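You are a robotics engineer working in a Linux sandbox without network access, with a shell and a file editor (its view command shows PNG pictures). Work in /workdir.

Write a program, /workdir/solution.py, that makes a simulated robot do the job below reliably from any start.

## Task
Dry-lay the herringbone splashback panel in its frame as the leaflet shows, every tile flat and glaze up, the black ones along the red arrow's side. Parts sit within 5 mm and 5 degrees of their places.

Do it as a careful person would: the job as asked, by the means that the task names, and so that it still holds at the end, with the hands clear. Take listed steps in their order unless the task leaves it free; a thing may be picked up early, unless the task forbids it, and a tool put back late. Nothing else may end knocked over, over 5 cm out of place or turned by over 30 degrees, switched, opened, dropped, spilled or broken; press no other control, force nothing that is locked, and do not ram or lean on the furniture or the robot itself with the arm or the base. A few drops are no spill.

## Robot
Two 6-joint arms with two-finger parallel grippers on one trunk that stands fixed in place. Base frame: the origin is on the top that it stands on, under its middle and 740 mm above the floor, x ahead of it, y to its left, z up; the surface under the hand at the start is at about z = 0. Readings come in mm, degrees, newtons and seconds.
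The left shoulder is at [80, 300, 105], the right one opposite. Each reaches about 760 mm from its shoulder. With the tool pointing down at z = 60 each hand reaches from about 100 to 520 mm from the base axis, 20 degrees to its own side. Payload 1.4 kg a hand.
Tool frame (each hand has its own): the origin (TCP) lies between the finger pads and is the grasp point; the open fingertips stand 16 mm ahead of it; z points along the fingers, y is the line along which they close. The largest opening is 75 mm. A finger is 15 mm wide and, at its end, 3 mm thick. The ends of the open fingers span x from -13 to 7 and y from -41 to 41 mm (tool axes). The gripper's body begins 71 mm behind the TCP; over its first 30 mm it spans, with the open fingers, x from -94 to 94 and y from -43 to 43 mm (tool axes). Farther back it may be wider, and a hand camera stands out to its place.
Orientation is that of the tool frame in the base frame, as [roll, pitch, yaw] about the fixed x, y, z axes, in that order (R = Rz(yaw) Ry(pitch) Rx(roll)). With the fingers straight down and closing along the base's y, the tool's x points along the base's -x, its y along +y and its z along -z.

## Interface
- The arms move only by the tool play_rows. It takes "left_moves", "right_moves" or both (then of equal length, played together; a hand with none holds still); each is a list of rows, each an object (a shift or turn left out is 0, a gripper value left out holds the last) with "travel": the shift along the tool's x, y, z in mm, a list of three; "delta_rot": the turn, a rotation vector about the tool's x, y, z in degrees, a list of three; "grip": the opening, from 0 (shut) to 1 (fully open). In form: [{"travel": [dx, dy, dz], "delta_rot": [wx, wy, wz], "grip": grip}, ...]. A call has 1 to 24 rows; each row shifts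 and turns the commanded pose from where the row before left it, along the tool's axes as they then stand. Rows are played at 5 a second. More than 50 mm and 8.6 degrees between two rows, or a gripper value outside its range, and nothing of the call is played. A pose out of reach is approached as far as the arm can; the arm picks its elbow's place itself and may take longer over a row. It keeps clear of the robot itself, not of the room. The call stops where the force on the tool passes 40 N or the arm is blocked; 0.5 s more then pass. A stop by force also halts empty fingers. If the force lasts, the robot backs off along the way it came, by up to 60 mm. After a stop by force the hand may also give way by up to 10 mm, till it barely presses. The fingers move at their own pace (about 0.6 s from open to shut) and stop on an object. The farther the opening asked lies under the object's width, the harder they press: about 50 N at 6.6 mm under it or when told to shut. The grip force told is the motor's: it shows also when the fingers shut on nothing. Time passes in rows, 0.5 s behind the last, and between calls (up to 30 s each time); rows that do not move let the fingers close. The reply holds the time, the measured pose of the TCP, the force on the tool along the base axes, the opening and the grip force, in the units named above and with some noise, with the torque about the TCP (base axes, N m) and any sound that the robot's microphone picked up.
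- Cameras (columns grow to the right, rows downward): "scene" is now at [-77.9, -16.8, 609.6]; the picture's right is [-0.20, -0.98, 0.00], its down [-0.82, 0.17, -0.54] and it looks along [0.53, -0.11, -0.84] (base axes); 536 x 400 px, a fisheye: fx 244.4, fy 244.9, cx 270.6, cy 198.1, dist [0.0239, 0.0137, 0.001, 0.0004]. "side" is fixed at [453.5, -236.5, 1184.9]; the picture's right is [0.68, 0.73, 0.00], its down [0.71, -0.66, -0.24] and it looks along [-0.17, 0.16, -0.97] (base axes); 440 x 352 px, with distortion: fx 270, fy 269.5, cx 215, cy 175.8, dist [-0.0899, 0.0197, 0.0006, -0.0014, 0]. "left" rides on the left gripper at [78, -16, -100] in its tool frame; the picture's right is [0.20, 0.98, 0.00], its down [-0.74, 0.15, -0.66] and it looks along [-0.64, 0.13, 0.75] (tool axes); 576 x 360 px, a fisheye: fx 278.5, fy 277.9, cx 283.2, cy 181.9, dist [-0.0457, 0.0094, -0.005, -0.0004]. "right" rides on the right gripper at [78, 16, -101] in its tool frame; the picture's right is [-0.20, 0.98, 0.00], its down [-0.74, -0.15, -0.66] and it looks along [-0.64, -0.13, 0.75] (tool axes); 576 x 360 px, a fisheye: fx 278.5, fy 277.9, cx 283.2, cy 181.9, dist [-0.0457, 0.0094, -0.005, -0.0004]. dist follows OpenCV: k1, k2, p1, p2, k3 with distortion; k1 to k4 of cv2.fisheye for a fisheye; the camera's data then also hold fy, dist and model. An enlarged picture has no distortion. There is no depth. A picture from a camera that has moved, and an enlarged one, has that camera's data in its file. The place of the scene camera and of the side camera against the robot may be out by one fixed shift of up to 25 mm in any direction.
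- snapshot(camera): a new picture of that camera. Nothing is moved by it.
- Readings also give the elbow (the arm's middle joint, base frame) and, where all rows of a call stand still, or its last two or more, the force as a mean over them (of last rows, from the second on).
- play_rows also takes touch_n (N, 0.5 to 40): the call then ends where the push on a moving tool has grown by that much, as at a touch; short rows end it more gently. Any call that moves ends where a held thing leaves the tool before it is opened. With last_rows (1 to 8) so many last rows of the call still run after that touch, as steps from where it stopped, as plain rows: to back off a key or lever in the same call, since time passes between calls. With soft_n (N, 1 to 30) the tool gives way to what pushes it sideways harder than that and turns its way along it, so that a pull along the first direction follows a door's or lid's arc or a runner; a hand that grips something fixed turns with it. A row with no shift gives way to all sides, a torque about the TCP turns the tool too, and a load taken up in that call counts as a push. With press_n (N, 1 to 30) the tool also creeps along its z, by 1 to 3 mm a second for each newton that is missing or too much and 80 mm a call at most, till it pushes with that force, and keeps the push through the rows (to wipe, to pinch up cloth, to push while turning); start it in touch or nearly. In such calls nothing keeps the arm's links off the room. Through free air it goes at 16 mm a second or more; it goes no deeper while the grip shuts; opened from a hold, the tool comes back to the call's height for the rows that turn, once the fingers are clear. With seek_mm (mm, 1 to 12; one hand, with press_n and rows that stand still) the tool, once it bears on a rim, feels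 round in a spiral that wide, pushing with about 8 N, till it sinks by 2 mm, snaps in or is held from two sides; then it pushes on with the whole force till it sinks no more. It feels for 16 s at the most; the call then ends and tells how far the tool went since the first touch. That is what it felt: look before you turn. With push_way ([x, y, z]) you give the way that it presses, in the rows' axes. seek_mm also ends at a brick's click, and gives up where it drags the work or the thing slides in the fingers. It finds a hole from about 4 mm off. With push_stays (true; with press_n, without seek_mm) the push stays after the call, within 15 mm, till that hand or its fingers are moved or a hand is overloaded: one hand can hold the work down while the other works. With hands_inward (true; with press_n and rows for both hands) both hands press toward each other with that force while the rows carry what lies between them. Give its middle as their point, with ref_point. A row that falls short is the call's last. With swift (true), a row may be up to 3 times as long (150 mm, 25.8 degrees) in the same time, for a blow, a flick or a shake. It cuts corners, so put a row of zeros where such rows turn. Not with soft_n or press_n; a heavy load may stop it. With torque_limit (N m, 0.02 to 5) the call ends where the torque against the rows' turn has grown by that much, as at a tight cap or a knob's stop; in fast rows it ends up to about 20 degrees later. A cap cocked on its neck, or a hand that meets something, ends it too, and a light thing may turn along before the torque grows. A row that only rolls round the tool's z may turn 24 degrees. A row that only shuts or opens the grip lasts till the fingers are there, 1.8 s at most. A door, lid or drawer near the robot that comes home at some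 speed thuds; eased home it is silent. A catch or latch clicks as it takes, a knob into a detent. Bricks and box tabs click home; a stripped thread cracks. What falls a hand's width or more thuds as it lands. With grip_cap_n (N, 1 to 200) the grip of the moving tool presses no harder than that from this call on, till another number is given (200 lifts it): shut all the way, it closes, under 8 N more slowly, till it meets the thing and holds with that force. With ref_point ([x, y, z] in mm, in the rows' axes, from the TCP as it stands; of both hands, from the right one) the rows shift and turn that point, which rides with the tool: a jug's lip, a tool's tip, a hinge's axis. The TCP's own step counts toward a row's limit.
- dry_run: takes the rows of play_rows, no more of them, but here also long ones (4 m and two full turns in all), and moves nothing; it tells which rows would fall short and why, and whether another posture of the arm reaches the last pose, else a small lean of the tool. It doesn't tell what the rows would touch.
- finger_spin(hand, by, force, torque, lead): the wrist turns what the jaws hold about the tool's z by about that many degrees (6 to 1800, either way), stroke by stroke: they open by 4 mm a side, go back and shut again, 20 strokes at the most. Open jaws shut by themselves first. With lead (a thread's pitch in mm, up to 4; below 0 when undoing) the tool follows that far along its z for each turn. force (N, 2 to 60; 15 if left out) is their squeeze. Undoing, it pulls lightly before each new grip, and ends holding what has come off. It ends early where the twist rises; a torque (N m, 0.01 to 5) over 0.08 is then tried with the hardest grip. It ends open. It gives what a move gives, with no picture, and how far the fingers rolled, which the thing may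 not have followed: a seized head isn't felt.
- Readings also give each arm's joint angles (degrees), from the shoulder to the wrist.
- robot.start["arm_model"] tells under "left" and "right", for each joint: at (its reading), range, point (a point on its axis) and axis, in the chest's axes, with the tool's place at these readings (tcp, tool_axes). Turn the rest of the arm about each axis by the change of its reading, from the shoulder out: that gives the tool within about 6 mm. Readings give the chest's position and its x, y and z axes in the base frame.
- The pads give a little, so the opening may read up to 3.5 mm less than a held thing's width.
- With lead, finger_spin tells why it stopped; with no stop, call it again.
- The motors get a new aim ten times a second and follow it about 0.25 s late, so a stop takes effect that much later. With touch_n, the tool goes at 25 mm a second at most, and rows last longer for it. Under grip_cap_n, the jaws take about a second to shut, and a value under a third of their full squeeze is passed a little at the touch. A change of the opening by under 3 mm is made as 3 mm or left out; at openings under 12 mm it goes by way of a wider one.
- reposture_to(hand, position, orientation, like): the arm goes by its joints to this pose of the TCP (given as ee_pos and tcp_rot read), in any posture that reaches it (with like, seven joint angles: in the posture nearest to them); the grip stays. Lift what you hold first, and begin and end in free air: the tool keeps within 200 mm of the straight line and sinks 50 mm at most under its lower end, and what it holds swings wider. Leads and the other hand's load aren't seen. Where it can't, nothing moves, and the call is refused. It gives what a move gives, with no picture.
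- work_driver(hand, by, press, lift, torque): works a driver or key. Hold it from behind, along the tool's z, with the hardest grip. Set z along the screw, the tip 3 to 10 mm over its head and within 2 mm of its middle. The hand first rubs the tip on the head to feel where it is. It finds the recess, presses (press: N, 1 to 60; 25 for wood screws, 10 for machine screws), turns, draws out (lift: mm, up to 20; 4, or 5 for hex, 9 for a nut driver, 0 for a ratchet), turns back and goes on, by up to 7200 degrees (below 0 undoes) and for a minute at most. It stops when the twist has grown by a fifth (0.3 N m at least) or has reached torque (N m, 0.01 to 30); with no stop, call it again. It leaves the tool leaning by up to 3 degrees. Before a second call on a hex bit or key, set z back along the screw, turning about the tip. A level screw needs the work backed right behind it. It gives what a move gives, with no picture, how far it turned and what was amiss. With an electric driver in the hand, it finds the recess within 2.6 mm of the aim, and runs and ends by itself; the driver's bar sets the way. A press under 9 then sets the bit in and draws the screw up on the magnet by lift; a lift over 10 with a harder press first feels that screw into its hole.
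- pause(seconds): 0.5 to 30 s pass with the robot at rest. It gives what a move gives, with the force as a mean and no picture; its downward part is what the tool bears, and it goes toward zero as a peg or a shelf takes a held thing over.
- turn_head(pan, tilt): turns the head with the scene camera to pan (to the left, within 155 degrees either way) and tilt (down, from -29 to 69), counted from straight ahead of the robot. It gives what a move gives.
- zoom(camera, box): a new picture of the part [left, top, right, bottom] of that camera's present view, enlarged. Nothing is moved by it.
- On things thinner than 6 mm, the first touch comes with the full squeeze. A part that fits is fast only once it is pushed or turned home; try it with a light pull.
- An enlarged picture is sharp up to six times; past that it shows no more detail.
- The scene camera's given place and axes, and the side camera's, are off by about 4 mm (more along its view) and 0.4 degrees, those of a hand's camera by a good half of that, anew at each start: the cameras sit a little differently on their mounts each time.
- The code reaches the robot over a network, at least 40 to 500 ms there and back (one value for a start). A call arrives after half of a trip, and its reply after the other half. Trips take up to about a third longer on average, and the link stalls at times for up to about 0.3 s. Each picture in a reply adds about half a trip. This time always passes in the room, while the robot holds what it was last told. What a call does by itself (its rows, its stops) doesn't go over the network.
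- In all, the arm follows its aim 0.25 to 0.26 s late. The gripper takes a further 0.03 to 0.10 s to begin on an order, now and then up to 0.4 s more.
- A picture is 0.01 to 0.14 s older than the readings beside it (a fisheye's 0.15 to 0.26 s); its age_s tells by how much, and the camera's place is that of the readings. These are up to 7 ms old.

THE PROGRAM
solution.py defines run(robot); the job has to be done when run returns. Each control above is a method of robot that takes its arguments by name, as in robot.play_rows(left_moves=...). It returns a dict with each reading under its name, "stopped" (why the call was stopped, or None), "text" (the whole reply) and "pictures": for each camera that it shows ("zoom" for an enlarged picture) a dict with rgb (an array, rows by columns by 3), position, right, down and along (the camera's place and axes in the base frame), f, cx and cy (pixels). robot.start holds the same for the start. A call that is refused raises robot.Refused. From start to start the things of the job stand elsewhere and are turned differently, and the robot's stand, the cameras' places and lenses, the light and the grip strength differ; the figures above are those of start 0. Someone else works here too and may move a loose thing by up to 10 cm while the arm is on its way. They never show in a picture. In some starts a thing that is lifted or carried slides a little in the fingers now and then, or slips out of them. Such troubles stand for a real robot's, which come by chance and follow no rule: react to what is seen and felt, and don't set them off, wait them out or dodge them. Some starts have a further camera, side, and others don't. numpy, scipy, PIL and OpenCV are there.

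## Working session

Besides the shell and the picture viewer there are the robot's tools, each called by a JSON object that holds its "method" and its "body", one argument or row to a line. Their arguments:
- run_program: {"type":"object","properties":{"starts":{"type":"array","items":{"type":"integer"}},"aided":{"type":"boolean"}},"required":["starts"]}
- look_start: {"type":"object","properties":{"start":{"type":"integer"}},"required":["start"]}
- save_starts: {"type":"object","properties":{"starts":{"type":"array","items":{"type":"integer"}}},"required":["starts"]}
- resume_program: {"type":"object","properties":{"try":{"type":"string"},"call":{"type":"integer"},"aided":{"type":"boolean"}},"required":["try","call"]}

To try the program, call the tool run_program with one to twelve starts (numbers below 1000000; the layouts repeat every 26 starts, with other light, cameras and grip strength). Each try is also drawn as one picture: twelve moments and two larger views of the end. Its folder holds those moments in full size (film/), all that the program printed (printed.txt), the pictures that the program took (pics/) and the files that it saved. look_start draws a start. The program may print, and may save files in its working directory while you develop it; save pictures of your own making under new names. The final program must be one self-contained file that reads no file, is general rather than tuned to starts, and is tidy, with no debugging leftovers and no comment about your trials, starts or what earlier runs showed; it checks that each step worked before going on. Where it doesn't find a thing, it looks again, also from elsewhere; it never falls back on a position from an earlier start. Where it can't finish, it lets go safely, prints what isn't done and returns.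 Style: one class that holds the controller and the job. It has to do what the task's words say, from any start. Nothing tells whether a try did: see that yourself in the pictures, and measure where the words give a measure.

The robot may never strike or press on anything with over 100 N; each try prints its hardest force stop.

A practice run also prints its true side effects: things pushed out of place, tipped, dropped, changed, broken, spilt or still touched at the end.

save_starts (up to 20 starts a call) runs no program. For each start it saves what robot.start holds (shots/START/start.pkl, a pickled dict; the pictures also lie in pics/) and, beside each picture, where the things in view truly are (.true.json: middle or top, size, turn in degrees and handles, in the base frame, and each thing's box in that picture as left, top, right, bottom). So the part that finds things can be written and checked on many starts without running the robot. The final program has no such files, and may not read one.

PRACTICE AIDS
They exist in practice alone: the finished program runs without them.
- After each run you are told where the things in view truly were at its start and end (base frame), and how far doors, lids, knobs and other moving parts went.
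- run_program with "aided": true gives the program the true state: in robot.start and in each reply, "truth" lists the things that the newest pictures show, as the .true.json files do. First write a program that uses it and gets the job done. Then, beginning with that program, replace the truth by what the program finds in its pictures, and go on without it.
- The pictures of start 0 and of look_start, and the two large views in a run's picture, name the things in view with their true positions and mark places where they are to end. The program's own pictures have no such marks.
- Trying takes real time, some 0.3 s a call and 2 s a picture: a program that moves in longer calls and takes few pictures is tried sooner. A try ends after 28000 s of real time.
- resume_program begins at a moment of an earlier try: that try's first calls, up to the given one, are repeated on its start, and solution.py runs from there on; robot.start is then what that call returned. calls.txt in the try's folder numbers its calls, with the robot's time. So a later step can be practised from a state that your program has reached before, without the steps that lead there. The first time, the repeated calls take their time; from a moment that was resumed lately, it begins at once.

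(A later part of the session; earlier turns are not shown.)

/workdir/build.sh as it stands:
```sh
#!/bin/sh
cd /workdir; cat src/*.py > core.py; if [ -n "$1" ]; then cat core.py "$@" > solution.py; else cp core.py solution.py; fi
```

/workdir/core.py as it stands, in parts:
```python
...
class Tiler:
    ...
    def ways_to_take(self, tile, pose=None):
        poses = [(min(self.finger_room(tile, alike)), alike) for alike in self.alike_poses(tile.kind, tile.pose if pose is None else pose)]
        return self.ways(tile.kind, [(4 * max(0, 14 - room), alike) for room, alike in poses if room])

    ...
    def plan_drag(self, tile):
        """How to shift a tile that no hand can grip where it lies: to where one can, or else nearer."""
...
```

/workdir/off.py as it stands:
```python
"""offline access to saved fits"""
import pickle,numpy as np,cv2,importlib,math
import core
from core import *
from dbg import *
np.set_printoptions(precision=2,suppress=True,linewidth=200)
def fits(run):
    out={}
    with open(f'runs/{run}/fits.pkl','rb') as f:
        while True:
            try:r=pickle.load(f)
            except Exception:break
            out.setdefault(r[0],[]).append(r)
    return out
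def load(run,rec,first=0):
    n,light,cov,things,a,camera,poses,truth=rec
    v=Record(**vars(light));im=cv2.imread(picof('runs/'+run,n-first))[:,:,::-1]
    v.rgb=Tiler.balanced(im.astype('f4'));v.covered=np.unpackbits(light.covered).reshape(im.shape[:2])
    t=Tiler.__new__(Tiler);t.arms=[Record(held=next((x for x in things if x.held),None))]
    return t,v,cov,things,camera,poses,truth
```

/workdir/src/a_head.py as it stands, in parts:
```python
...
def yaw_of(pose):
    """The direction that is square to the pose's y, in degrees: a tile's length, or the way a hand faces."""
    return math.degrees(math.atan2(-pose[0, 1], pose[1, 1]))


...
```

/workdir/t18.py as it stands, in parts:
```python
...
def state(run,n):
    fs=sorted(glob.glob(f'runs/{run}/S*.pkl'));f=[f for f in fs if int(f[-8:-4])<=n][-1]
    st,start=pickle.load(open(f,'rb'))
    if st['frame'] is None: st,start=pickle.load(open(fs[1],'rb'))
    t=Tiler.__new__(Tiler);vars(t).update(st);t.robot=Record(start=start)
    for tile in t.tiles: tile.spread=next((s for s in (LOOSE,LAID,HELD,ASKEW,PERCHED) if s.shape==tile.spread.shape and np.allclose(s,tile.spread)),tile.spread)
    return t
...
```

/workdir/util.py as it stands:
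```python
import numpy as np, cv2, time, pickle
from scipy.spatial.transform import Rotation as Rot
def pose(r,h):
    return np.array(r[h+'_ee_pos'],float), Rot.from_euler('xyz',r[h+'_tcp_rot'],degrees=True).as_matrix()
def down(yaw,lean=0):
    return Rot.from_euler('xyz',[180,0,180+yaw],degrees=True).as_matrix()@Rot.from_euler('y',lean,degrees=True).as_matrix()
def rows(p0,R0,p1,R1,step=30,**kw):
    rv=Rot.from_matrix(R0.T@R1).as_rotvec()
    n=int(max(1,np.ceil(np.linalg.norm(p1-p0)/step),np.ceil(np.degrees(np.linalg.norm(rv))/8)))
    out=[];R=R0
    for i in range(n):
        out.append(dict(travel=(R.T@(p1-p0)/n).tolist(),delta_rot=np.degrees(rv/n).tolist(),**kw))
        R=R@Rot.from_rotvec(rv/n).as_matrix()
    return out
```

```bash
cd /workdir && cat src/f*.py
```

```text
    # ---------------------------------------------------------------- handling a tile

    def approach(self, arm, tile, tool_in_tile, opening):
        """Brings the hand above a tile and makes sure that the tile is where the map has it; shut fingers may hide it."""
        mapped, count = tile.pose, len(self.tiles)
        self.take_turn(arm)
        self.travel(arm, self.raised(arm, tile.pose @ tool_in_tile, HOVER), opening)
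        result = self.look(arm, tile, explore=150 if tile.slot is None else 0)
        there = result.focus > 0.5 or result.focus_support > 0.7 if opening else result.focus_support > 0.35 or result.focus_hidden
        if not among(tile, self.tiles) or not there and self.misplacement(tile, mapped) < 5:
            self.forget(tile)
            if len(self.tiles) < count:
                arm.lost = tile
        if not among(tile, self.tiles) or self.misplacement(tile, mapped) > 20:
            raise RuntimeError(f'the {tile.kind} tile is not where it was')
        if self.misplacement(tile, mapped) > 5:
            self.move_to(arm, self.raised(arm, tile.pose @ tool_in_tile, 22))
            self.look(arm, tile)

    def pick(self, arm, tile, pose, lean):
        """Grips a tile, seen as lying at this one of its alike poses, and lifts it."""
        width = TILE[tile.kind][1]
        tile.pose, grip = pose, self.grip(tile.kind, lean)
        self.approach(arm, tile, grip, width + 12)
        rooms = self.finger_room(tile, tile.pose)
        if not min(rooms) or not self.within_reach(arm, tile.pose @ grip, -2, width + 12):
            raise RuntimeError(f'the {tile.kind} tile cannot be gripped as planned')
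        left, right = ((room - 5) / 2 for room in rooms)
        grip = shift(0, (left - right) / 2) @ grip
        above = shift(0, 0, GRIP_DEPTH[tile.kind] + 7)
        self.move_to(arm, shift(0, 0, 3) @ above @ tile.pose @ grip, 12, width + left + right)
        if min(rooms) < 12:
            self.look(arm, tile)
        self.settle(arm, above @ tile.pose @ grip, np.clip(min(left, right) - 1, 0.8, 2.5), 3)
        self.settle(arm, shift(0, 0, 0.6) @ tile.pose @ grip, 2.5, 1.6, lead=5)
        for _ in range(3):
            self.look(arm, tile)
            before = arm.reading
            arrived = self.settle(arm, tile.pose @ grip, 2.5, 1.1, lead=6)
            if size_of(change_between(before, arm.reading)) < 3.5:
                break
        if not arrived and change_between(self.true_pose(arm), tile.pose @ grip)[2] < -1.8:
            if tile.spread is PERCHED:
                self.lose(arm, tile)
            raise RuntimeError(f'the fingers did not get down beside the {tile.kind} tile')
        self.set_opening(arm, 0)
        if abs(arm.width - width + 0.5) > 4:
            self.set_opening(arm, width + left + right)
            self.lose(arm, tile)
            raise RuntimeError(f'the fingers did not close on the {tile.kind} tile')
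        cv2.fillConvexPoly(self.bench.bare.view(np.uint8), np.int32(self.cells(self.footprint(tile, margin=10))[::-1]).T, 1)
        arm.held, arm.hold, tile.spread = tile, inverse(self.true_pose(arm)) @ tile.pose, HELD
        arm.hold[1, 3] = 0
        arm.grasp = arm.hold
        self.move_by(arm, [0, 0, 16, 0, 0, 0], 6)
        if self.look(arm, tile).focus < 0.35:
            print(f'The {tile.kind} tile in the fingers is hard to see.')
        self.rise(arm)

    def release(self, arm, by):
        """Opens the fingers by so much, and lifts the hand clear."""
        self.relax(arm)
        self.set_opening(arm, TILE[self.let_go(arm).kind][1] + by)
        self.move_by(arm, [0, 0, 26, 0, 0, 0], 6.5)

    def put_down(self, arm, spot):
        """Sets the held tile on the bare bench."""
        tile = arm.held
        self.travel(arm, self.raised(arm, spot @ inverse(arm.hold), HOVER))
        self.look(arm, tile, explore=150)
        if any(gap(self.footprint(tile, spot), outline) < 6 for outline, _ in self.obstacles(tile)):
            raise RuntimeError('the spot for the tile is taken')
        self.move_to(arm, shift(0, 0, 8) @ spot @ inverse(arm.hold), 10)
        self.settle(arm, shift(0, 0, -1) @ spot @ inverse(arm.hold), 4, 1.5, lead=6, tries=3)
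        self.release(arm, 14)
        tile.pose, tile.spread = flat(*tile.pose[:2, 3], yaw_of(tile.pose)), LOOSE
        if self.look(arm, tile).focus < 0.4:
            self.lose(arm, tile)
        self.rise(arm)

    def drag(self, arm, tile, tool_in_tile, way, pressing):
        """Sets the shut fingers on a tile or behind it, and draws them along a way (in the tile's axes) as far as they go."""
        self.approach(arm, tile, tool_in_tile, 0)
        start, length = tile.pose @ tool_in_tile, np.linalg.norm(way)
        direction = tile.pose[:3, :3] @ way / length * [1, 1, 0]
        # The farther out, the softer the arm, and the farther its command has to lead.
        lead = 4 + math.dist(start[:2, 3], arm.base[:2]) ** 2 / 11000
        above = shift(0, 0, 4 if pressing else TILE[tile.kind][2] + 3)
        self.move_to(arm, shift(0, 0, 5) @ above @ start, 12)
        self.settle(arm, above @ start, 2, 2, lead)
        if pressing:
            self.move_by(arm, [0, 0, change_between(self.true_pose(arm), start)[2] - lead, 0, 0, 0], 4)
        else:
            self.settle(arm, start, 3, 2, lead / 2, 3)
        first, first_command, sent = self.true_pose(arm), arm.command, 0.0
        while sent < length + 2 * lead + 8:
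            gone = change_between(first, self.true_pose(arm))[:3]
            if gone @ direction > length + 9 * (not pressing):
                break
            astray = (gone - direction * (gone @ direction)) * [1, 1, not pressing] * ramp(length, 8, 14)
            step = max(2.0 + length / 20, min(15.0, length + 4 - sent))
            sent += step
            if not self.move_by(arm, np.r_[direction * step - np.clip(0.5 * astray, -4, 4), 0, 0, 0], 4):
                break
        gone = change_between(first, self.true_pose(arm))[:3]
        self.move_by(arm, np.r_[-0.85 * (change_between(first_command, arm.command)[:3] - gone)[:2], 0, 0, 0, 0], 6)
        self.move_by(arm, [0, 0, 32 + change_between(arm.command, arm.reading)[2], 0, 0, 0], 9)
        tile.pose = self.pushed(tile, transform(tool_in_tile, TIP_AHEAD * UP), way * np.clip(gone @ direction / length, 0, 2))

    # ---------------------------------------------------------------- laying a tile in the frame

    def plan_entry(self, tile, aim):
        """How a tile gets to its aim: it comes down a little aside, clear of its neighbours, and then slides up to them.

        Gives the aim, centred if it lies between two tiles; the shift aside; the least room there; whether that is over a batten.
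        """
        def room(outlines, axis):
            own = self.footprint(tile, aim)
            low, high = -99.0, 99.0
            for outline in outlines:
                if min(own[:, 1 - axis].max() - outline[:, 1 - axis].min(), outline[:, 1 - axis].max() - own[:, 1 - axis].min()) > 7:
                    if outline[:, axis].mean() > own[:, axis].mean():
                        high = min(high, outline[:, axis].min() - own[:, axis].max())
                    else:
                        low = max(low, outline[:, axis].max() - own[:, axis].min())
            return low, high

        to_frame = inverse(self.frame.pose)
        tiles = [transform(to_frame, self.footprint(other)) for other in self.tiles if other.slot is not None and other is not tile]
        battens = [transform(to_frame, outline) for outline in self.battens()]
        aside, least, over_batten = np.zeros(2), 4.5, np.zeros(2, bool)
        for axis in (0, 1):
            low, high = room(tiles + battens, axis)
            if high - low < 9:
                low, high = room(tiles, axis)
                over_batten[axis] = high - low >= 9
            if high - low < 9:
                aim = shift(*np.eye(2)[axis] * (low + high) / 2) @ aim
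                least = min(least, (high - low) / 2)
            else:
                aside[axis] = np.clip(0, low + 4.5, high - 4.5)
        return Record(aim=aim, aside=aside, least=least, over_batten=over_batten)

    def guide(self, arm, goal, sideways, up, lead=8.0):
        """Brings the held tile to a pose in the frame's axes by eye; gives the change that it still misses by, in those axes."""
        for _ in range(3):
            self.settle(arm, self.frame.pose @ goal @ inverse(arm.hold), sideways, up, lead)
            before = self.true_pose(arm) @ arm.hold
            if not self.look(arm, arm.held).trusted:
                raise RuntimeError('the frame is not where it was')
            if size_of(change_between(before, arm.held.pose)) < 1.5 * sideways:
                break
        self.settle(arm, self.frame.pose @ goal @ inverse(arm.hold), sideways, up, lead, tries=4)
        return change_between(inverse(self.frame.pose) @ self.true_pose(arm) @ arm.hold, goal)

    def lay(self, arm, slot, pose):
        """Lays the held tile in its place, which is this one of the place's alike poses."""
        tile, aim = arm.held, inverse(self.frame.pose) @ pose

        def tool_for(goal, height):
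            return self.frame.pose @ shift(0, 0, height) @ goal @ inverse(arm.hold)

        self.travel(arm, self.raised(arm, tool_for(shift(*self.plan_entry(tile, aim).aside) @ aim, 0), HOVER - BOARD))
        for attempt in range(4):
            if not self.look(arm, tile).trusted:
                raise RuntimeError('the frame is not where it was')
            if not self.within_reach(arm, tool_for(aim, 6), -2, arm.width):
                raise RuntimeError('the tile has turned in the fingers')
            entry = self.plan_entry(tile, aim)
            start, inward = shift(*entry.aside) @ entry.aim, -np.sign(entry.aside) * (np.abs(entry.aside) > 1)
            goal = shift(*inward * np.where(entry.over_batten, 1.3, 0.3)) @ entry.aim
            release = self.release_height(tile, tile.kind, self.frame.pose @ entry.aim, inverse(arm.hold))
            slide = max(release + 1.2, BATTEN_TOP - BOARD + 2.2 if entry.over_batten.any() else 3)
            self.move_to(arm, tool_for(start, TILE['black'][2] + 5), 10)
            if entry.least < 4:
                self.guide(arm, shift(0, 0, 16) @ start, 1.0, 2)
                self.settle(arm, tool_for(start, 13.5), 0.8, 1.3)
            elif attempt:
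                self.guide(arm, shift(0, 0, 19) @ start, 1.5, 2)
            else:
                self.settle(arm, tool_for(start, 19), 2, 2.5)
            self.settle(arm, tool_for(start, slide), 2.2, 1.3, lead=6, tries=4)
            self.guide(arm, shift(0, 0, slide) @ goal, 1.3, 1.6, lead=11 if entry.over_batten.any() else 7)
            self.settle(arm, tool_for(goal, release - 0.5), 1.8, 1.2, lead=6, tries=4)
            miss = change_between(inverse(self.frame.pose) @ self.true_pose(arm) @ arm.hold, shift(0, 0, release) @ entry.aim)
            if (np.where(inward, miss[:2] * inward, np.abs(miss[:2])) < 2 + attempt).all() and miss[2] > -2.2 - attempt / 2:
                break
            self.relax(arm)
            self.move_by(arm, [0, 0, 24, 0, 0, 0], 6)
        else:
            arm.lost = self.stray(slot.kind, pose)
            raise RuntimeError(f'the {tile.kind} tile does not go into its place')
        self.release(arm, 9)
        tile.pose = flat(*tile.pose[:2, 3], yaw_of(tile.pose), BOARD)
        tile.slot, slot.tile, slot.nudges = slot, tile, 0
        self.inspect(arm, tile)

    def inspect(self, arm, tile):
        """Looks at a tile that was let go, from two places if need be, and notes how it lies."""
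        tile.spread = ASKEW if tile.kind != 'black' else LOOSE if tile.slot is None else LAID
        result = self.look(arm, tile)
        if result.focus < 0.6 or self.sticks_up(tile) > (0.8 if tile.kind == 'blue' else 2):
            if result.focus > 0.4 and tile.spread is ASKEW:
                tile.spread = 2 * result.focus_doubt
            self.rise(arm)
            here = self.true_pose(arm)
            stations = [tool for tool in self.viewpoints(arm, tile.pose[:3, 3], HOVER + 24) if math.dist(tool[:2, 3], here[:2, 3]) > 40]
            self.travel(arm, (stations + [here])[0])
            if max(result.focus, self.look(arm, tile).focus) < 0.4:
                self.lose(arm, tile)
        if self.sticks_up(tile) < 3.2:
            eye, top = (self.true_pose(arm) @ arm.lens)[:3, 3], transform(tile.pose, 12 * UP)
            middle = eye + (top - eye) * (self.floor_under(tile) + 12 - eye[2]) / (top[2] - eye[2])
            tile.pose, tile.spread = flat(*middle[:2], yaw_of(tile.pose), middle[2] - 12), LOOSE if tile.slot is None else LAID
        else:
            tile.spread = PERCHED
        self.rise(arm)

    def floor_under(self, tile):
        return BOARD * (np.abs(transform(inverse(self.frame.pose), tile.pose[:3, 3])[:2]) < OPENING).all()

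    def sticks_up(self, tile):
        """How far the highest corner of a tile is off the bench or the frame's board."""
        return self.footprint(tile)[:, 2].max() - self.floor_under(tile)

    def nudge(self, tile, goal):
        """Draws a laid tile to this pose with the shut fingers."""
        way = (inverse(tile.pose) @ goal)[:3, 3] * [1, 1, 0]
        plan = self.plan_touch(tile, TILE[tile.kind][2] * UP, way)
        if plan is None:
            raise RuntimeError(f'the {tile.kind} tile cannot be reached')
        self.drag(plan[1], tile, plan[2], way, True)
        tile.pose = flat(*tile.pose[:2, 3], yaw_of(tile.pose), BOARD)
        self.inspect(plan[1], tile)

    def correct(self, slot):
        """Draws a tile that lies off its place there, and one that rests on an edge toward its low side."""
        tile = slot.tile
        goal = self.frame.pose @ slot.place
        slot.nudges += 1
        if (self.misplacement(tile, goal) > 16 or slot.nudges > (2 if tile.spread is PERCHED else 4)) and self.ways_to_take(tile):
            slot.tile, tile.slot, tile.spread = None, None, PERCHED if tile.spread is PERCHED else LOOSE
            return
        if tilt_of(tile.pose) > 1:
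            downhill = tile.pose[:2, 2] / np.linalg.norm(tile.pose[:2, 2])
            goal = shift(*downhill * max(1.0, 3 - change_between(tile.pose, goal)[:2] @ downhill)) @ goal
        self.nudge(tile, make_pose(tile.pose[:3, :3], [*goal[:2, 3], tile.pose[2, 3]]))

    # ---------------------------------------------------------------- the job

    def make_room(self, slot):
        """Draws a neighbour aside if a place between two laid tiles has become too narrow; tells whether it did."""
        wanted = Record(kind=slot.kind, pose=self.frame.pose @ slot.aim)
        if self.plan_entry(wanted, slot.aim).least > 0.7 or slot.widened >= 2:
            return False
        slot.widened += 1
        near = [tile for tile in self.tiles if tile.slot is not None and gap(self.footprint(tile), self.footprint(wanted)) < 3
                and abs((inverse(wanted.pose) @ tile.pose)[0, 3]) < 40]
        tile = min(near, key=lambda tile: gap(self.footprint(tile), self.footprint(wanted)) - (tile.slot.place[1, 3] < slot.place[1, 3]))
        away = self.frame.pose[:2, 1] * np.sign(tile.slot.place[1, 3] - slot.place[1, 3])
        self.nudge(tile, shift(*2.5 * away) @ tile.pose)
        return True

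    def find_lost(self, arm):
        """Looks for a tile round the place where it was lost."""
        tile, arm.lost = arm.lost, None
        known = self.loose_tiles(tile.kind)
        for station in self.viewpoints(arm, tile.pose[:3, 3], 110)[:5]:
            result = self.look_from(arm, station)
            if any(math.dist(found.pose[:2, 3], tile.pose[:2, 3]) < 150 and not among(found, known) for found in self.loose_tiles(tile.kind)):
                return
            if not result.doubtful and (pose := self.fallen_in(result.view, tile)) is not None:
                tile.pose = pose
                self.tiles.append(tile)
                self.inspect(arm, tile)
                return

    def recover(self):
        """Lifts both hands, sets down what they still hold, and looks for what they have lost."""
        for arm in self.arms:
            self.rise(arm)
            if arm.held is not None:
                tile = arm.held
                spots = [pose for spot in self.free_spots(tile) for pose in self.alike_poses(tile.kind, spot)
                         if math.dist(spot[:2, 3], arm.base[:2]) < 620]
                spots.sort(key=lambda spot: size_of(change_between(tile.pose, spot)))
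                self.put_down(arm, next((spot for spot in spots if self.strain(arm, spot @ inverse(arm.hold), 0, FULL_OPENING) < 20),
                                        self.resting(tile, self.true_pose(arm) @ arm.hold)))
            if arm.lost is not None:
                self.find_lost(arm)

    def is_done(self, slot):
        """Whether the place's tile lies flat and well within the tolerance."""
        if slot.tile is None or slot.tile.spread is not LAID:
            return False
        pose = inverse(self.frame.pose) @ slot.tile.pose
        return math.dist(pose[:2, 3], (slot.place + slot.aim)[:2, 3] / 2) < 3.5 and abs(wrapped(yaw_of(pose), 90)) < 3.5

    def work_on(self, slot):
        """Does the next thing that this place needs."""
        self.recover()
        if slot.tile is None and not self.loose_tiles(slot.kind):
            self.survey()
            self.search(slot.kind)
        for tile in self.loose_tiles(slot.kind):
            if slot.tile is None and slot.nudges < 3 and self.misplacement(tile, self.frame.pose @ slot.place) < 8:
                tile.slot, slot.tile, tile.spread = slot, tile, LAID if tile.spread is LOOSE else tile.spread
                return
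        if slot.tile is not None:
            self.correct(slot)
        elif not self.make_room(slot):
            self.fetch(slot)

    def fetch(self, slot):
        """Lays a tile in this place, or brings one a step nearer to that."""
        plan = self.plan(slot)
        if plan is None:
            for tile in self.loose_tiles(slot.kind):
                self.forget(tile)
            raise RuntimeError(f'no {slot.kind} tile is within reach')
        # A step counts as a setback until it has worked; a drag that has worked leaves its setback behind.
        arm = self.arms[plan.key[0]]
        self.setbacks.append((plan.tile.pose, plan.key))
        if plan.action == 'drag':
            self.drag(arm, plan.tile, plan.tool, plan.way, plan.pressing)
            self.lose(arm, plan.tile)
            return
        self.pick(arm, plan.tile, plan.start, plan.key[1])
        self.setbacks[-1] = plan.goal, plan.key
        if plan.action == 'relay':
            self.put_down(arm, plan.goal)
        else:
            self.lay(arm, slot, plan.goal)
        self.setbacks.pop()

    @staticmethod
    def attempt(label, step):
        try:
            step()
        except Exception as trouble:
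            print(f'{label}: {trouble}')
            return False
        return True

    def lay_panel(self):
        """Works through the places in the leaflet's order; tells whether each got its tile."""
        for slot in self.slots:
            while not self.is_done(slot) and slot.steps < STEPS_PER_PLACE:
                slot.steps += 1
                self.attempt(slot.name, lambda: self.work_on(slot))
            if slot.tile is None:
                return False
        return True

    def check_panel(self):
        """Looks the whole panel over with the hands, and more closely at each tile whose outline is not clearly where it should be."""
        unchecked = [slot.tile for slot in self.slots]
        while unchecked:
            tile = unchecked.pop()
            arm, station = self.stations(tile.pose[:3, 3], 90)[0]
            result = self.look_from(arm, station)
            clear = [thing for thing, support, pinned in zip(result.things, result.support, result.pinned) if min(support, 1.5 * pinned) > 0.7]
            unchecked = [other for other in unchecked if not among(other, clear)]
            if not among(tile, clear):
                self.inspect(arm, tile)

    def stand_back(self):
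        self.recover()
        for arm in self.arms:
            self.park(arm)

    def set_down_here(self, arm):
        """Lowers what the hand holds onto whatever lies under it, and lets go."""
        self.settle(arm, self.resting(arm.held, self.true_pose(arm) @ arm.hold) @ inverse(arm.hold), 5, 2, lead=6)
        self.release(arm, 14)

    def run(self):
        self.take_readings(self.robot.turn_head(pan=0, tilt=69))
        self.scene_pose = self.camera_pose(self.robot.snapshot(camera='scene')['pictures']['scene'])
        self.finish()

    def finish(self):
        for _ in range(3):
            if not self.lay_panel() or self.attempt('last look', self.check_panel) and all(map(self.is_done, self.slots)):
                break
        for _ in range(3):
            if self.attempt('standing back', self.stand_back):
                break
            for arm in self.arms:
                if arm.held is not None:
                    self.attempt('letting go', lambda: self.set_down_here(arm))
        undone = [slot.name for slot in self.slots if not self.is_done(slot)]
        print('Not done: ' + ', '.join(undone) if undone else 'The panel is laid.')


def run(robot):
    Tiler(robot).run()
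```

```bash
cd /workdir && cat dev.py t16.py t18.py lg.sh ed.py
```

```text
# ======================================================================= development wrapper
import pickle, traceback, time, os, collections
np.set_printoptions(precision=1, suppress=True, linewidth=200)
LOG = open('log.txt', 'w')
FITS = open('fits.pkl', 'wb')
RESUME = None


class Proxy:
    def __init__(self, robot):
        self.r, self.n, self.time, self.truth, self.last = robot, 0, 0, [], None
        self.start, self.Refused = robot.start, robot.Refused

    def __getattr__(self, name):
        def call(**kw):
            self.n += 1
            reply = getattr(self.r, name)(**kw)
            self.time = reply.get('time', self.time)
            if reply.get('truth'):
                self.truth = reply['truth']
            if name == 'play_rows':
                self.last = reply
                odd = [k for k in reply if 'reach' in k or 'sound' in k or 'heard' in k]
                if reply['stopped'] or odd:
                    log('   !!', self.n, reply['stopped'], [(k[:24], str(reply[k])[:90]) for k in odd])
            return reply
        return call


def log(*a):
    print(*a, file=LOG, flush=True)


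def overlay(view, res, k=1):
    im = np.ascontiguousarray(np.clip(view.rgb[:, :, ::-1], 0, 255).astype('u1'))
    e = res.edges
    for u, f, a, m, n, sc in zip(e.pixels, e.found, e.agrees, e.miss, e.normal, e.scale):
        p = u + m * sc * n
        cv2.circle(im, tuple(int(x) for x in np.clip(p, -999, 9999) * 16), 17, (0, 255, 0) if a else (0, 0, 255) if f else (255, 0, 255), -1, cv2.LINE_AA, 4)
    return im


def P(pose):
    r = np.degrees(Rotation.from_matrix(pose[:3, :3] @ turn('z', -yaw_of(pose))[:3, :3]).as_rotvec())
    return f'({pose[0,3]:.1f},{pose[1,3]:.1f},{pose[2,3]:.1f}|{yaw_of(pose):.1f}' + (f' t{tilt_of(pose):.1f})' if 0.3 < tilt_of(pose) < 90 else ')')


def C(c):
    return f'[{c[0]:.1f} {c[1]:.1f} {c[2]:.1f}|{np.degrees(c[3]):.1f} {np.degrees(c[4]):.1f} {np.degrees(c[5]):.1f}]'


class Dev(Tiler):
    depth = 0

    troubles = []

    def attempt(self, label, step):
        try:
            step()
        except Exception as trouble:
            self.troubles.append(str(trouble)[:46])
            log('TROUBLE', self.robot.n, label, trouble)
            if not isinstance(trouble, RuntimeError):
                log('CRASH', traceback.format_exc())
            return False
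        return True

    def true_of(self, tile):
        best = None
        for t in self.robot.truth:
            if tile.kind in t['name']:
                d = math.dist(t['centre'][:2], tile.pose[:2, 3])
                if d < 45 and (best is None or d < best[0]):
                    best = d, t
        if best is None:
            return ''
        t = best[1]
        c = transform(tile.pose, [0, 0, TILE[tile.kind][2] / 2])
        return f" est-true {c - np.array(t['centre'])} {wrapped(yaw_of(tile.pose) - t['yaw'], 90):.1f}"

    def look(self, arm, focus=None, *a, **k):
        before = None if focus is None else (self.true_pose(arm) @ arm.hold if focus is arm.held else focus.pose)
        before_doubt = arm.doubt
        r = super().look(arm, focus, *a, **k)
        n = self.robot.n
        cv2.imwrite(f'L{n:04d}.jpg', overlay(r.view, r), [1, 85])
        s = f'{"  " * self.depth}look {n} {arm.name[0]} tr={int(r.trusted)}{"W" if r.doubt is not before_doubt else ""} d{C(r.change)} sd{np.sqrt(np.diag(r.covariance))[:3]} n={r.edges.agrees.sum()}/{len(r.edges.agrees)}'
        if focus is not None:
            s += f' foc={r.focus:.2f} {P(focus.pose)} moved{C(change_between(before, focus.pose))}' + self.true_of(focus)
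            if focus.slot is not None:
                s += ' off' + C(change_between(self.frame.pose @ focus.slot.place, min(self.alike_poses(focus.kind, focus.pose), key=lambda p: abs(wrapped(yaw_of(p) - yaw_of(self.frame.pose @ focus.slot.place))))))
        log(s)
        return r

    def fit(self, view, pivot, covariance, things, *a, **k):
        light = Record(**{key: v for key, v in vars(view).items() if key not in ('rgb', 'covered')}, covered=np.packbits(view.covered))
        r = super().fit(view, pivot, covariance, things, *a, **k)
        if hasattr(view, 'tool') and len(things) > 1:
            pickle.dump((self.robot.n, light, covariance, [Record(kind=t.kind, pose=t.pose, spread=t.spread, held=any(t is arm.held for arm in self.arms)) for t in things], a, r.camera, r.poses, self.robot.truth), FITS)
            FITS.flush()
        return r

    def settle(self, arm, goal, *a, **k):
        n = self.robot.n
        ok = super().settle(arm, goal, *a, **k)
        log(f'{"  " * self.depth}settle {n}+{self.robot.n - n} ok={int(ok)} miss{C(change_between(self.true_pose(arm), goal))} lead{change_between(arm.reading, arm.command)[:3]}')
        return ok

    def set_opening(self, arm, opening):
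        super().set_opening(arm, opening)
        log(f'{"  " * self.depth}opening {opening:.1f} -> {arm.width}', P(self.true_pose(arm) @ arm.hold) if arm.held is not None else '')

    def work_on(self, slot):
        robot, self.robot = self.robot, None
        pickle.dump((dict(vars(self), park_swings=None), robot.start), open(f'S{robot.n:04d}.pkl', 'wb')) if SAVE else None
        self.robot = robot
        log(f'=== {self.robot.n} t={self.robot.time:.0f} {slot.name}')
        return super().work_on(slot)

    def check_panel(self):
        robot, self.robot = self.robot, None
        pickle.dump((dict(vars(self), park_swings=None), robot.start), open(f'S{robot.n:04d}.pkl', 'wb'))
        self.robot = robot
        log(f'=== {self.robot.n} t={self.robot.time:.0f} CHECK')
        super().check_panel()
        log('offs', *[f'{np.linalg.norm((inverse(self.frame.pose @ s.place) @ s.tile.pose)[:2, 3]):.1f}' for s in self.slots if s.tile])

    def look_from(self, arm, tool):
        r = super().look_from(arm, tool)
        log('  ' * self.depth + 'sup', *[f'{t.kind[:3]}{min(a, 1.5 * b):.2f}' for t, a, b in zip(r.things, r.support, r.pinned)])
        return r


def traced(name, describe=None):
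    def method(self, *a, **k):
        def d(x):
            if isinstance(x, np.ndarray):
                return P(x) if x.shape == (4, 4) else str(x)
            return getattr(x, 'name', None) or (x.kind + P(x.pose) if hasattr(x, 'kind') else str(x)[:9])
        log('  ' * self.depth + f'{name} {self.robot.n}', *map(d, a))
        self.depth += 1
        try:
            r = getattr(Tiler, name)(self, *a, **k)
        finally:
            self.depth -= 1
        if describe:
            log('  ' * self.depth + '->', describe(self, r))
        return r
    setattr(Dev, name, method)


for name in ('pick', 'put_down', 'drag', 'lay', 'calibrate', 'correct', 'nudge'):
    if hasattr(Tiler, name):
        traced(name)
traced('inspect', lambda s, r: sum(map(s.is_done, s.slots)))
traced('find_lost', lambda s, r: ' '.join(t.kind[:3] + P(t.pose) for t in s.tiles[-2:]))
traced('fallen_in', lambda s, r: None if r is None else P(r))
for name in ('survey', 'search'):
    traced(name, lambda s, r: f'frame {P(s.frame.pose)} {len(s.tiles)} ' + ' '.join(t.kind[:3] + P(t.pose) for t in s.tiles if t.slot is None))
SAVE = True


def job(t):
    t.finish()


def run(robot):
    proxy = Proxy(robot)
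    t0 = time.time()
    try:
        if RESUME:
            state, proxy.start = pickle.load(open('/workdir/runs/' + RESUME, 'rb'))
            proxy.n = int(RESUME[-8:-4])
            t = Dev.__new__(Dev)
            vars(t).update(state)
            t.robot = proxy
            for arm in t.arms:
                vars(arm).setdefault('lost', None)
                vars(arm).setdefault('backdrop', 0.0)
                if arm.lost is not None: arm.lost.spread = LOOSE
            t.park_swings = itertools.cycle((105, 35, 68))
            for slot in t.slots:
                slot.steps = 0
            for tile in t.tiles:
                tile.spread = next((s for s in (LOOSE, LAID, HELD, ASKEW, PERCHED) if s.shape == tile.spread.shape and np.allclose(s, tile.spread)), tile.spread)
            job(t)
        else:
            t = Dev(proxy)
            t.run()
    except Exception:
        traceback.print_exc()
        log(traceback.format_exc())
    print('calls', proxy.n, 'time', proxy.time, 'real', round(time.time() - t0), 'done', sum(map(t.is_done, t.slots)), dict(collections.Counter(t.troubles).most_common(4)))
    log('END', [(x['name'], x['centre'], x['yaw']) for x in proxy.truth])
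    log('frame', t.frame and P(t.frame.pose))
from replay import *
import sys,time
def P(p): return f'({p[0,3]:.0f},{p[1,3]:.0f}|{yaw_of(p):.0f})'
ims=[]
for run in sys.argv[1:]:
    t=survey(run);s=int(run.split('start')[1]);extra=[]
    for m in truth(s):
        k=[k for k in TILE if k in m['name']]
        if k and all(math.dist(x.pose[:2,3],m['centre'][:2])>35 for x in t.tiles): t.tiles.append(Record(kind=k[0],pose=flat(*m['centre'][:2],m['yaw']),spread=LOOSE,slot=None,failures=0))
    for x in t.tiles:
        for i in range(4):
            if t.ways_to_take(x):break
            t0=time.time();p=t.plan_drag(x)
            if p is None: print(s,x.kind,P(x.pose),'NONE');break
            print(s,x.kind,P(x.pose),'->',P(p.goal),round(p.cost),p.pressing,p.way,'lean',round(180-tilt_of(p.tool)),'roll',round(np.degrees(t.posture(t.arms[p.key[0]],x.pose@p.tool).angles[5])),'short',round(t.shortfall(x.pose)),round(t.shortfall(p.goal)),f'{time.time()-t0:.1f}s')
            extra.append(t.footprint(x));x.pose=p.goal
    ims.append(draw(t,extra=extra)[::-1,::-1])
cv2.imwrite('pics/z.png',cv2.resize(np.vstack(ims),None,fx=.7,fy=.7,interpolation=cv2.INTER_AREA))
"""detection on hand pictures: misses and false finds"""
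from t17 import *
import off,random
from multiprocessing import Pool
def state(run,n):
    fs=sorted(glob.glob(f'runs/{run}/S*.pkl'));f=[f for f in fs if int(f[-8:-4])<=n][-1]
    st,start=pickle.load(open(f,'rb'))
    if st['frame'] is None: st,start=pickle.load(open(fs[1],'rb'))
    t=Tiler.__new__(Tiler);vars(t).update(st);t.robot=Record(start=start)
    for tile in t.tiles: tile.spread=next((s for s in (LOOSE,LAID,HELD,ASKEW,PERCHED) if s.shape==tile.spread.shape and np.allclose(s,tile.spread)),tile.spread)
    return t
def one(run):
    F=off.fits(run);out=[];ims=[];hit=0
    log=open(f'runs/{run}/log.txt').read().split('\n')
    ns=[int(l.split()[1]) for l,nx in zip(log,log[1:]) if l.split()[:1]==['look'] and 'tr=1' in l and (nx.split()[:1]==['sup'] or 'foc=' in l)]
    ns=[n for n in ns if n in F];random.seed(1);ns=sorted(random.sample(ns,min(len(ns),N)))
    for n in ns:
        _,v,cov,things,camera,poses,tr=off.load(run,F[n][0]);tr=[m for m in tr if 'tile' in m['name']]
        if any(x.held for x in things) or not tr or v.pose[2,3]<125: continue
        v.pose=camera;t=state(run,n);t.tiles=[]
        for a in t.arms:a.held=None
        d=[min((p[:2,3]-m['centre'][:2] for m in tr),key=np.linalg.norm) for p in poses[1:]];offset=np.median(d,0)
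        if np.linalg.norm(offset)>30: continue
        reach=230;low=np.clip(2*np.floor((v.pose[:2,3]+.6*v.pose[2,3]*v.pose[:2,2]-reach)/2),MAP_LOW,MAP_HIGH-2*reach)
        plan=t.from_above([v],low,low+2*reach,12);t.map_tiles([v],plan)
        for m in tr:
            if m['centre'][2]>10: continue
            if any(x.kind in m['name'] and math.dist(x.pose[:2,3]-offset,m['centre'][:2])<15 for x in t.tiles): hit+=1;continue
            k=[k for k in TILE if k in m['name']][0]
            if t.share(plan,plan.seen,flat(*(offset+m['centre'][:2]),m['yaw']),*np.add(TILE[k][:2],14))<0.88: continue
            t.last=None;w=why(t,[v],plan,m,offset);out.append(f'{run[4:]} {n} MISS {w}')
            if t.last: ims.append(crop(t,1.5))
        for x in t.tiles:
            if not any(x.kind in m['name'] and math.dist(x.pose[:2,3]-offset,m['centre'][:2])<15 for m in tr) and x.kind!='green': out.append(f'{run[4:]} {n} FALSE {x.kind} {x.pose[:2,3]}')
    return out,ims,hit
N=45
if __name__=='__main__':
    R=Pool(8).map(one,sys.argv[1:]);ims=[i for r in R for i in r[1]]
    for r in R:
        for l in r[0]: print(l[:int(__import__('os').environ.get('W',200))])
    print('hits',sum(r[2] for r in R))
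    ims=ims[:18];ims+=[np.zeros_like(ims[0])]*(-len(ims)%3)
    cv2.imwrite('pics/z.png',np.vstack([np.hstack(ims[i:i+3]) for i in range(0,len(ims),3)]))
#!/bin/sh
# lg.sh run from_call to_call [width]
awk -v a=$2 -v b=$3 '{for(i=1;i<=3;i++) if($i ~ /^[0-9]+(\+[0-9]+)?$/ && $1!="->" && $1!="opening"){n=$i+0;break}} n>=a&&n<=b' runs/$1/log.txt | cut -c1-${4:-210}
def sub(f,a,b,n=1):
    f=f if '.' in f else [x for x in __import__('glob').glob('/workdir/src/'+f+'*.py')][0]
    s=open(f).read();assert s.count(a)>=1,(f,a);assert n==0 or s.count(a)==1,('many',f,a);open(f,'w').write(s.replace(a,b))
def cut(f,a,b,new):
    """replace from the start of a up to the start of b"""
    f=f if '.' in f else [x for x in __import__('glob').glob('/workdir/src/'+f+'*.py')][0]
    s=open(f).read();i=s.index(a);j=s.index(b,i+1) if b else len(s);open(f,'w').write(s[:i]+new+s[j:])
```

```bash
cd /workdir && ./build.sh && cat replay.py | head -60 && ls runs | tail -40 && (time python3 t16.py 028_start24 028_start25 028_start2 028_start12 028_start4 028_start16) 2>&1 | tail -60
```

```text
"""offline survey from the pictures of a run"""
import pickle,glob,json,numpy as np,cv2
from core import *
from reach import truth
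np.set_printoptions(precision=1,suppress=True,linewidth=200)
def pic(f):
    d=json.load(open(f[:-3]+'json'));d['rgb']=cv2.imread(f)[:,:,::-1];return d
def survey(run):
    s=int(run.split('start')[1]);start=pickle.load(open(f'shots/{s%26}/start.pkl','rb'))
    zs=iter(sorted(glob.glob(f'runs/{run}/pics/*zoom.png')))
    t=Tiler(Record(start=start,zoom=lambda **k:{'pictures':{'zoom':pic(next(zs))}}))
    t.scene_pose=t.camera_pose(pic(f'runs/{run}/pics/002_scene.png'))
    def park(arm,swing=68): arm.reading=arm.command=t.about_base(arm,math.copysign(swing,arm.base[1]),200,110)
    t.park=park
    mb=t.map_bench
    def keep(plan): t.plan0=plan;mb(plan)
    t.map_bench=keep
    t.survey();del t.park,t.map_bench
    return t
def draw(t,name='pics/z.png',extra=()):
    im=np.zeros(t.bench.top.shape+(3,),'u1');im[t.bench.top]=(60,60,60);im[t.bench.bare]+=np.uint8((0,40,80));im[t.bench.to_leaflet==0]=(0,0,255)
    def poly(o,c): cv2.polylines(im,[np.int32((o[:,:2]-MAP_LOW)[:,::-1]/2)],True,c,1)
    for o,_ in t.obstacles(None): poly(o,(255,255,255))
    for o in extra: poly(o,(0,255,0))
    cv2.imwrite(name,im[::-1,::-1]);return im
if __name__=='__main__':
    import sys
    ims=[draw(survey(r)) for r in sys.argv[1:]]
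    cv2.imwrite('pics/z.png',np.vstack([i[::-1,::-1] for i in ims]))
014_start18
015_start18
016_start18
017_start18
018_start18
019_start18
020_start1
020_start2
020_start3
020_start4
021_start1
022_start1
023_start1
024_start24
024_start25
025_start12
025_start24
025_start25
026_start0
026_start12
026_start16
026_start20
026_start22
026_start23
026_start24
026_start25
026_start3
027_start20
028_start12
028_start16
028_start2
028_start20
028_start22
028_start23
028_start24
028_start25
028_start4
028_start5
029_start18
029_start20
24 blue (742,364|72) -> (679,299|30) 479 False [-96.6  25.9   0. ] lean 50 roll -101 short 200 134 1.4s
24 blue (679,299|30) -> (670,332|8) 209 False [ 0. 40.  0.] lean 34 roll 104 short 134 125 3.3s
24 black (656,617|104) -> (671,520|93) 497 False [-100.    0.    0.] lean 50 roll -85 short 190 164 1.1s
24 black (671,520|93) -> (599,514|38) 231 False [  0. 100.   0.] lean 42 roll 104 short 164 95 1.8s
24 green (465,726|-44) -> (412,644|-61) 197 False [ 25.9 -96.6   0. ] lean 34 roll -86 short 103 7 2.3s
25 white (657,-540|70) -> (596,-506|20) 329 False [  0. 100.   0.] lean 50 roll -103 short 159 89 1.8s
12 green (590,4|8) -> (592,74|-42) 203 False [  0. 100.   0.] lean 24 roll -87 short 122 92 3.6s
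12 white (410,-774|-159) -> (403,-730|173) 207 False [ -0. -60.   0.] lean 34 roll -87 short 104 65 3.7s
4 blue (529,-460|68) -> (466,-455|15) 180 False [-40.   69.3   0. ] lean 24 roll 0 short 10 -51 2.1s
16 white (580,-32|79) -> (498,-75|104) 195 False [-50.   86.6   0. ] lean 34 roll -88 short 100 7 4.2s
16 green (329,817|147) -> (282,765|97) 200 False [  0. 100.   0.] lean 34 roll -86 short 98 30 3.8s

real	1m16.220s
user	1m16.536s
sys	0m0.428s
```

```bash
cd /workdir && cat > t30.py <<'E'
from t18 import *
import time
def P(p): return f'({p[0,3]:.0f},{p[1,3]:.0f}|{yaw_of(p):.0f})'
for run,n in (('028_start25',900),('028_start2',400),('028_start24',600),('028_start16',600),('028_start12',600)):
    t=state(run,n);t.setbacks=[]
    print(run,[a.error[10:13] for a in t.arms])
    for x in t.tiles:
        if x.slot is None and x.pose[0,3]<200:
            w=t.ways_to_take(x)
            print('  ',x.kind,P(x.pose),{k:round(v[0]) for k,v in w.items()})
            if not w or min(v[0] for v in w.values())>110:
                t0=time.time();p=t.plan_drag(x)
                print('     drag',p and (P(p.goal),round(p.cost),p.pressing,p.way,p.key),f'{time.time()-t0:.1f}s')
E
python3 t30.py; cat reach.py | head -20
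```

```text
028_start25 [array([-6.45,  1.83,  0.35]), array([ 7.26, -0.57,  0.11])]
   green (102,163|12) {}
     drag ('(138,177|20)', 154, False, array([40.,  0.,  0.]), (0, 0, False)) 11.6s
028_start2 [array([ 6.45, -7.11,  0.89]), array([ 9.28, -7.95,  0.15])]
   white (142,-194|125) {(0, 38): 40}
028_start24 [array([ 0.32, -4.02, -0.04]), array([0., 0., 0.])]
   white (186,20|19) {(0, 0): 0, (0, 10): 11, (0, -10): 16, (0, 20): 22, (0, -20): 32, (0, 30): 33, (0, -30): 48, (0, 38): 43, (1, 0): 0, (1, 10): 11, (1, -10): 16, (1, 20): 22, (1, -20): 31, (1, 30): 32}
   white (198,-225|128) {(0, 30): 31, (0, 38): 40, (1, 0): 0, (1, 10): 11, (1, -10): 16, (1, 20): 22, (1, -20): 32, (1, 30): 34, (1, -30): 47, (1, 38): 46}
   white (42,112|145) {(0, 0): 0, (0, 10): 11, (0, -10): 16, (0, 20): 22, (0, -20): 31, (0, 30): 33, (0, -30): 47, (0, 38): 42, (1, 0): 0, (1, 10): 11, (1, 20): 22, (1, 30): 33, (1, 38): 41}
028_start16 [array([19.92,  6.55,  0.35]), array([17.85,  2.54,  0.49])]
   white (75,-128|-139) {(0, 20): 22, (0, 30): 32, (0, 38): 41, (1, 0): 0, (1, 10): 11, (1, -10): 16, (1, 20): 21, (1, -20): 31, (1, 30): 32, (1, -30): 46}
028_start12 [array([-12.98,  -2.04,   0.  ]), array([ 4.68, -5.11, -0.22])]
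import numpy as np,pickle,json,glob,cv2
from util import down
np.set_printoptions(precision=1,suppress=True,linewidth=200)
LO=np.array([-148,-88,2,-88,2,-118.]);HI=np.array([173,118,175,88,178,118.])
def ik(side,p,R):
    # side +1 left
    W=p+R@np.array([-44,0,-166.3])-np.array([60,300*side,105.])
    az=np.arctan2(W[1],W[0]);c,s=np.cos(az),np.sin(az)
    Rl=np.array([[c,s,0],[-s,c,0],[0,0,1]])@R
    a=Rl[:,2];th=np.arctan2(a[0],a[2])%(2*np.pi)
    r=np.hypot(W[0],W[1])-20-74*np.sin(th);z=W[2]-74*np.cos(th)
    d=np.hypot(r,z);L1,L2=264,np.hypot(245,60)
    if d>L1+L2-3:return None
    e=np.arccos((d*d-L1*L1-L2*L2)/(2*L1*L2))
    q2=np.arctan2(r,z)-np.arctan2(L2*np.sin(e),L1+L2*np.cos(e));q3=e+np.arctan2(60,245)
    b=np.array([np.cos(th),0,-np.sin(th)])
    q5=np.pi/2+side*np.arcsin(a[1])*-1
    q6=np.arctan2(b@Rl[:,1],b@Rl[:,0])*side*-1
    q=np.degrees([-side*az,q2,q3,th-q2-q3,q5,q6])
    return q
```

```bash
cd /workdir && ./build.sh dev.py && python3 -c "import solution"
```

```text
(no output)
```

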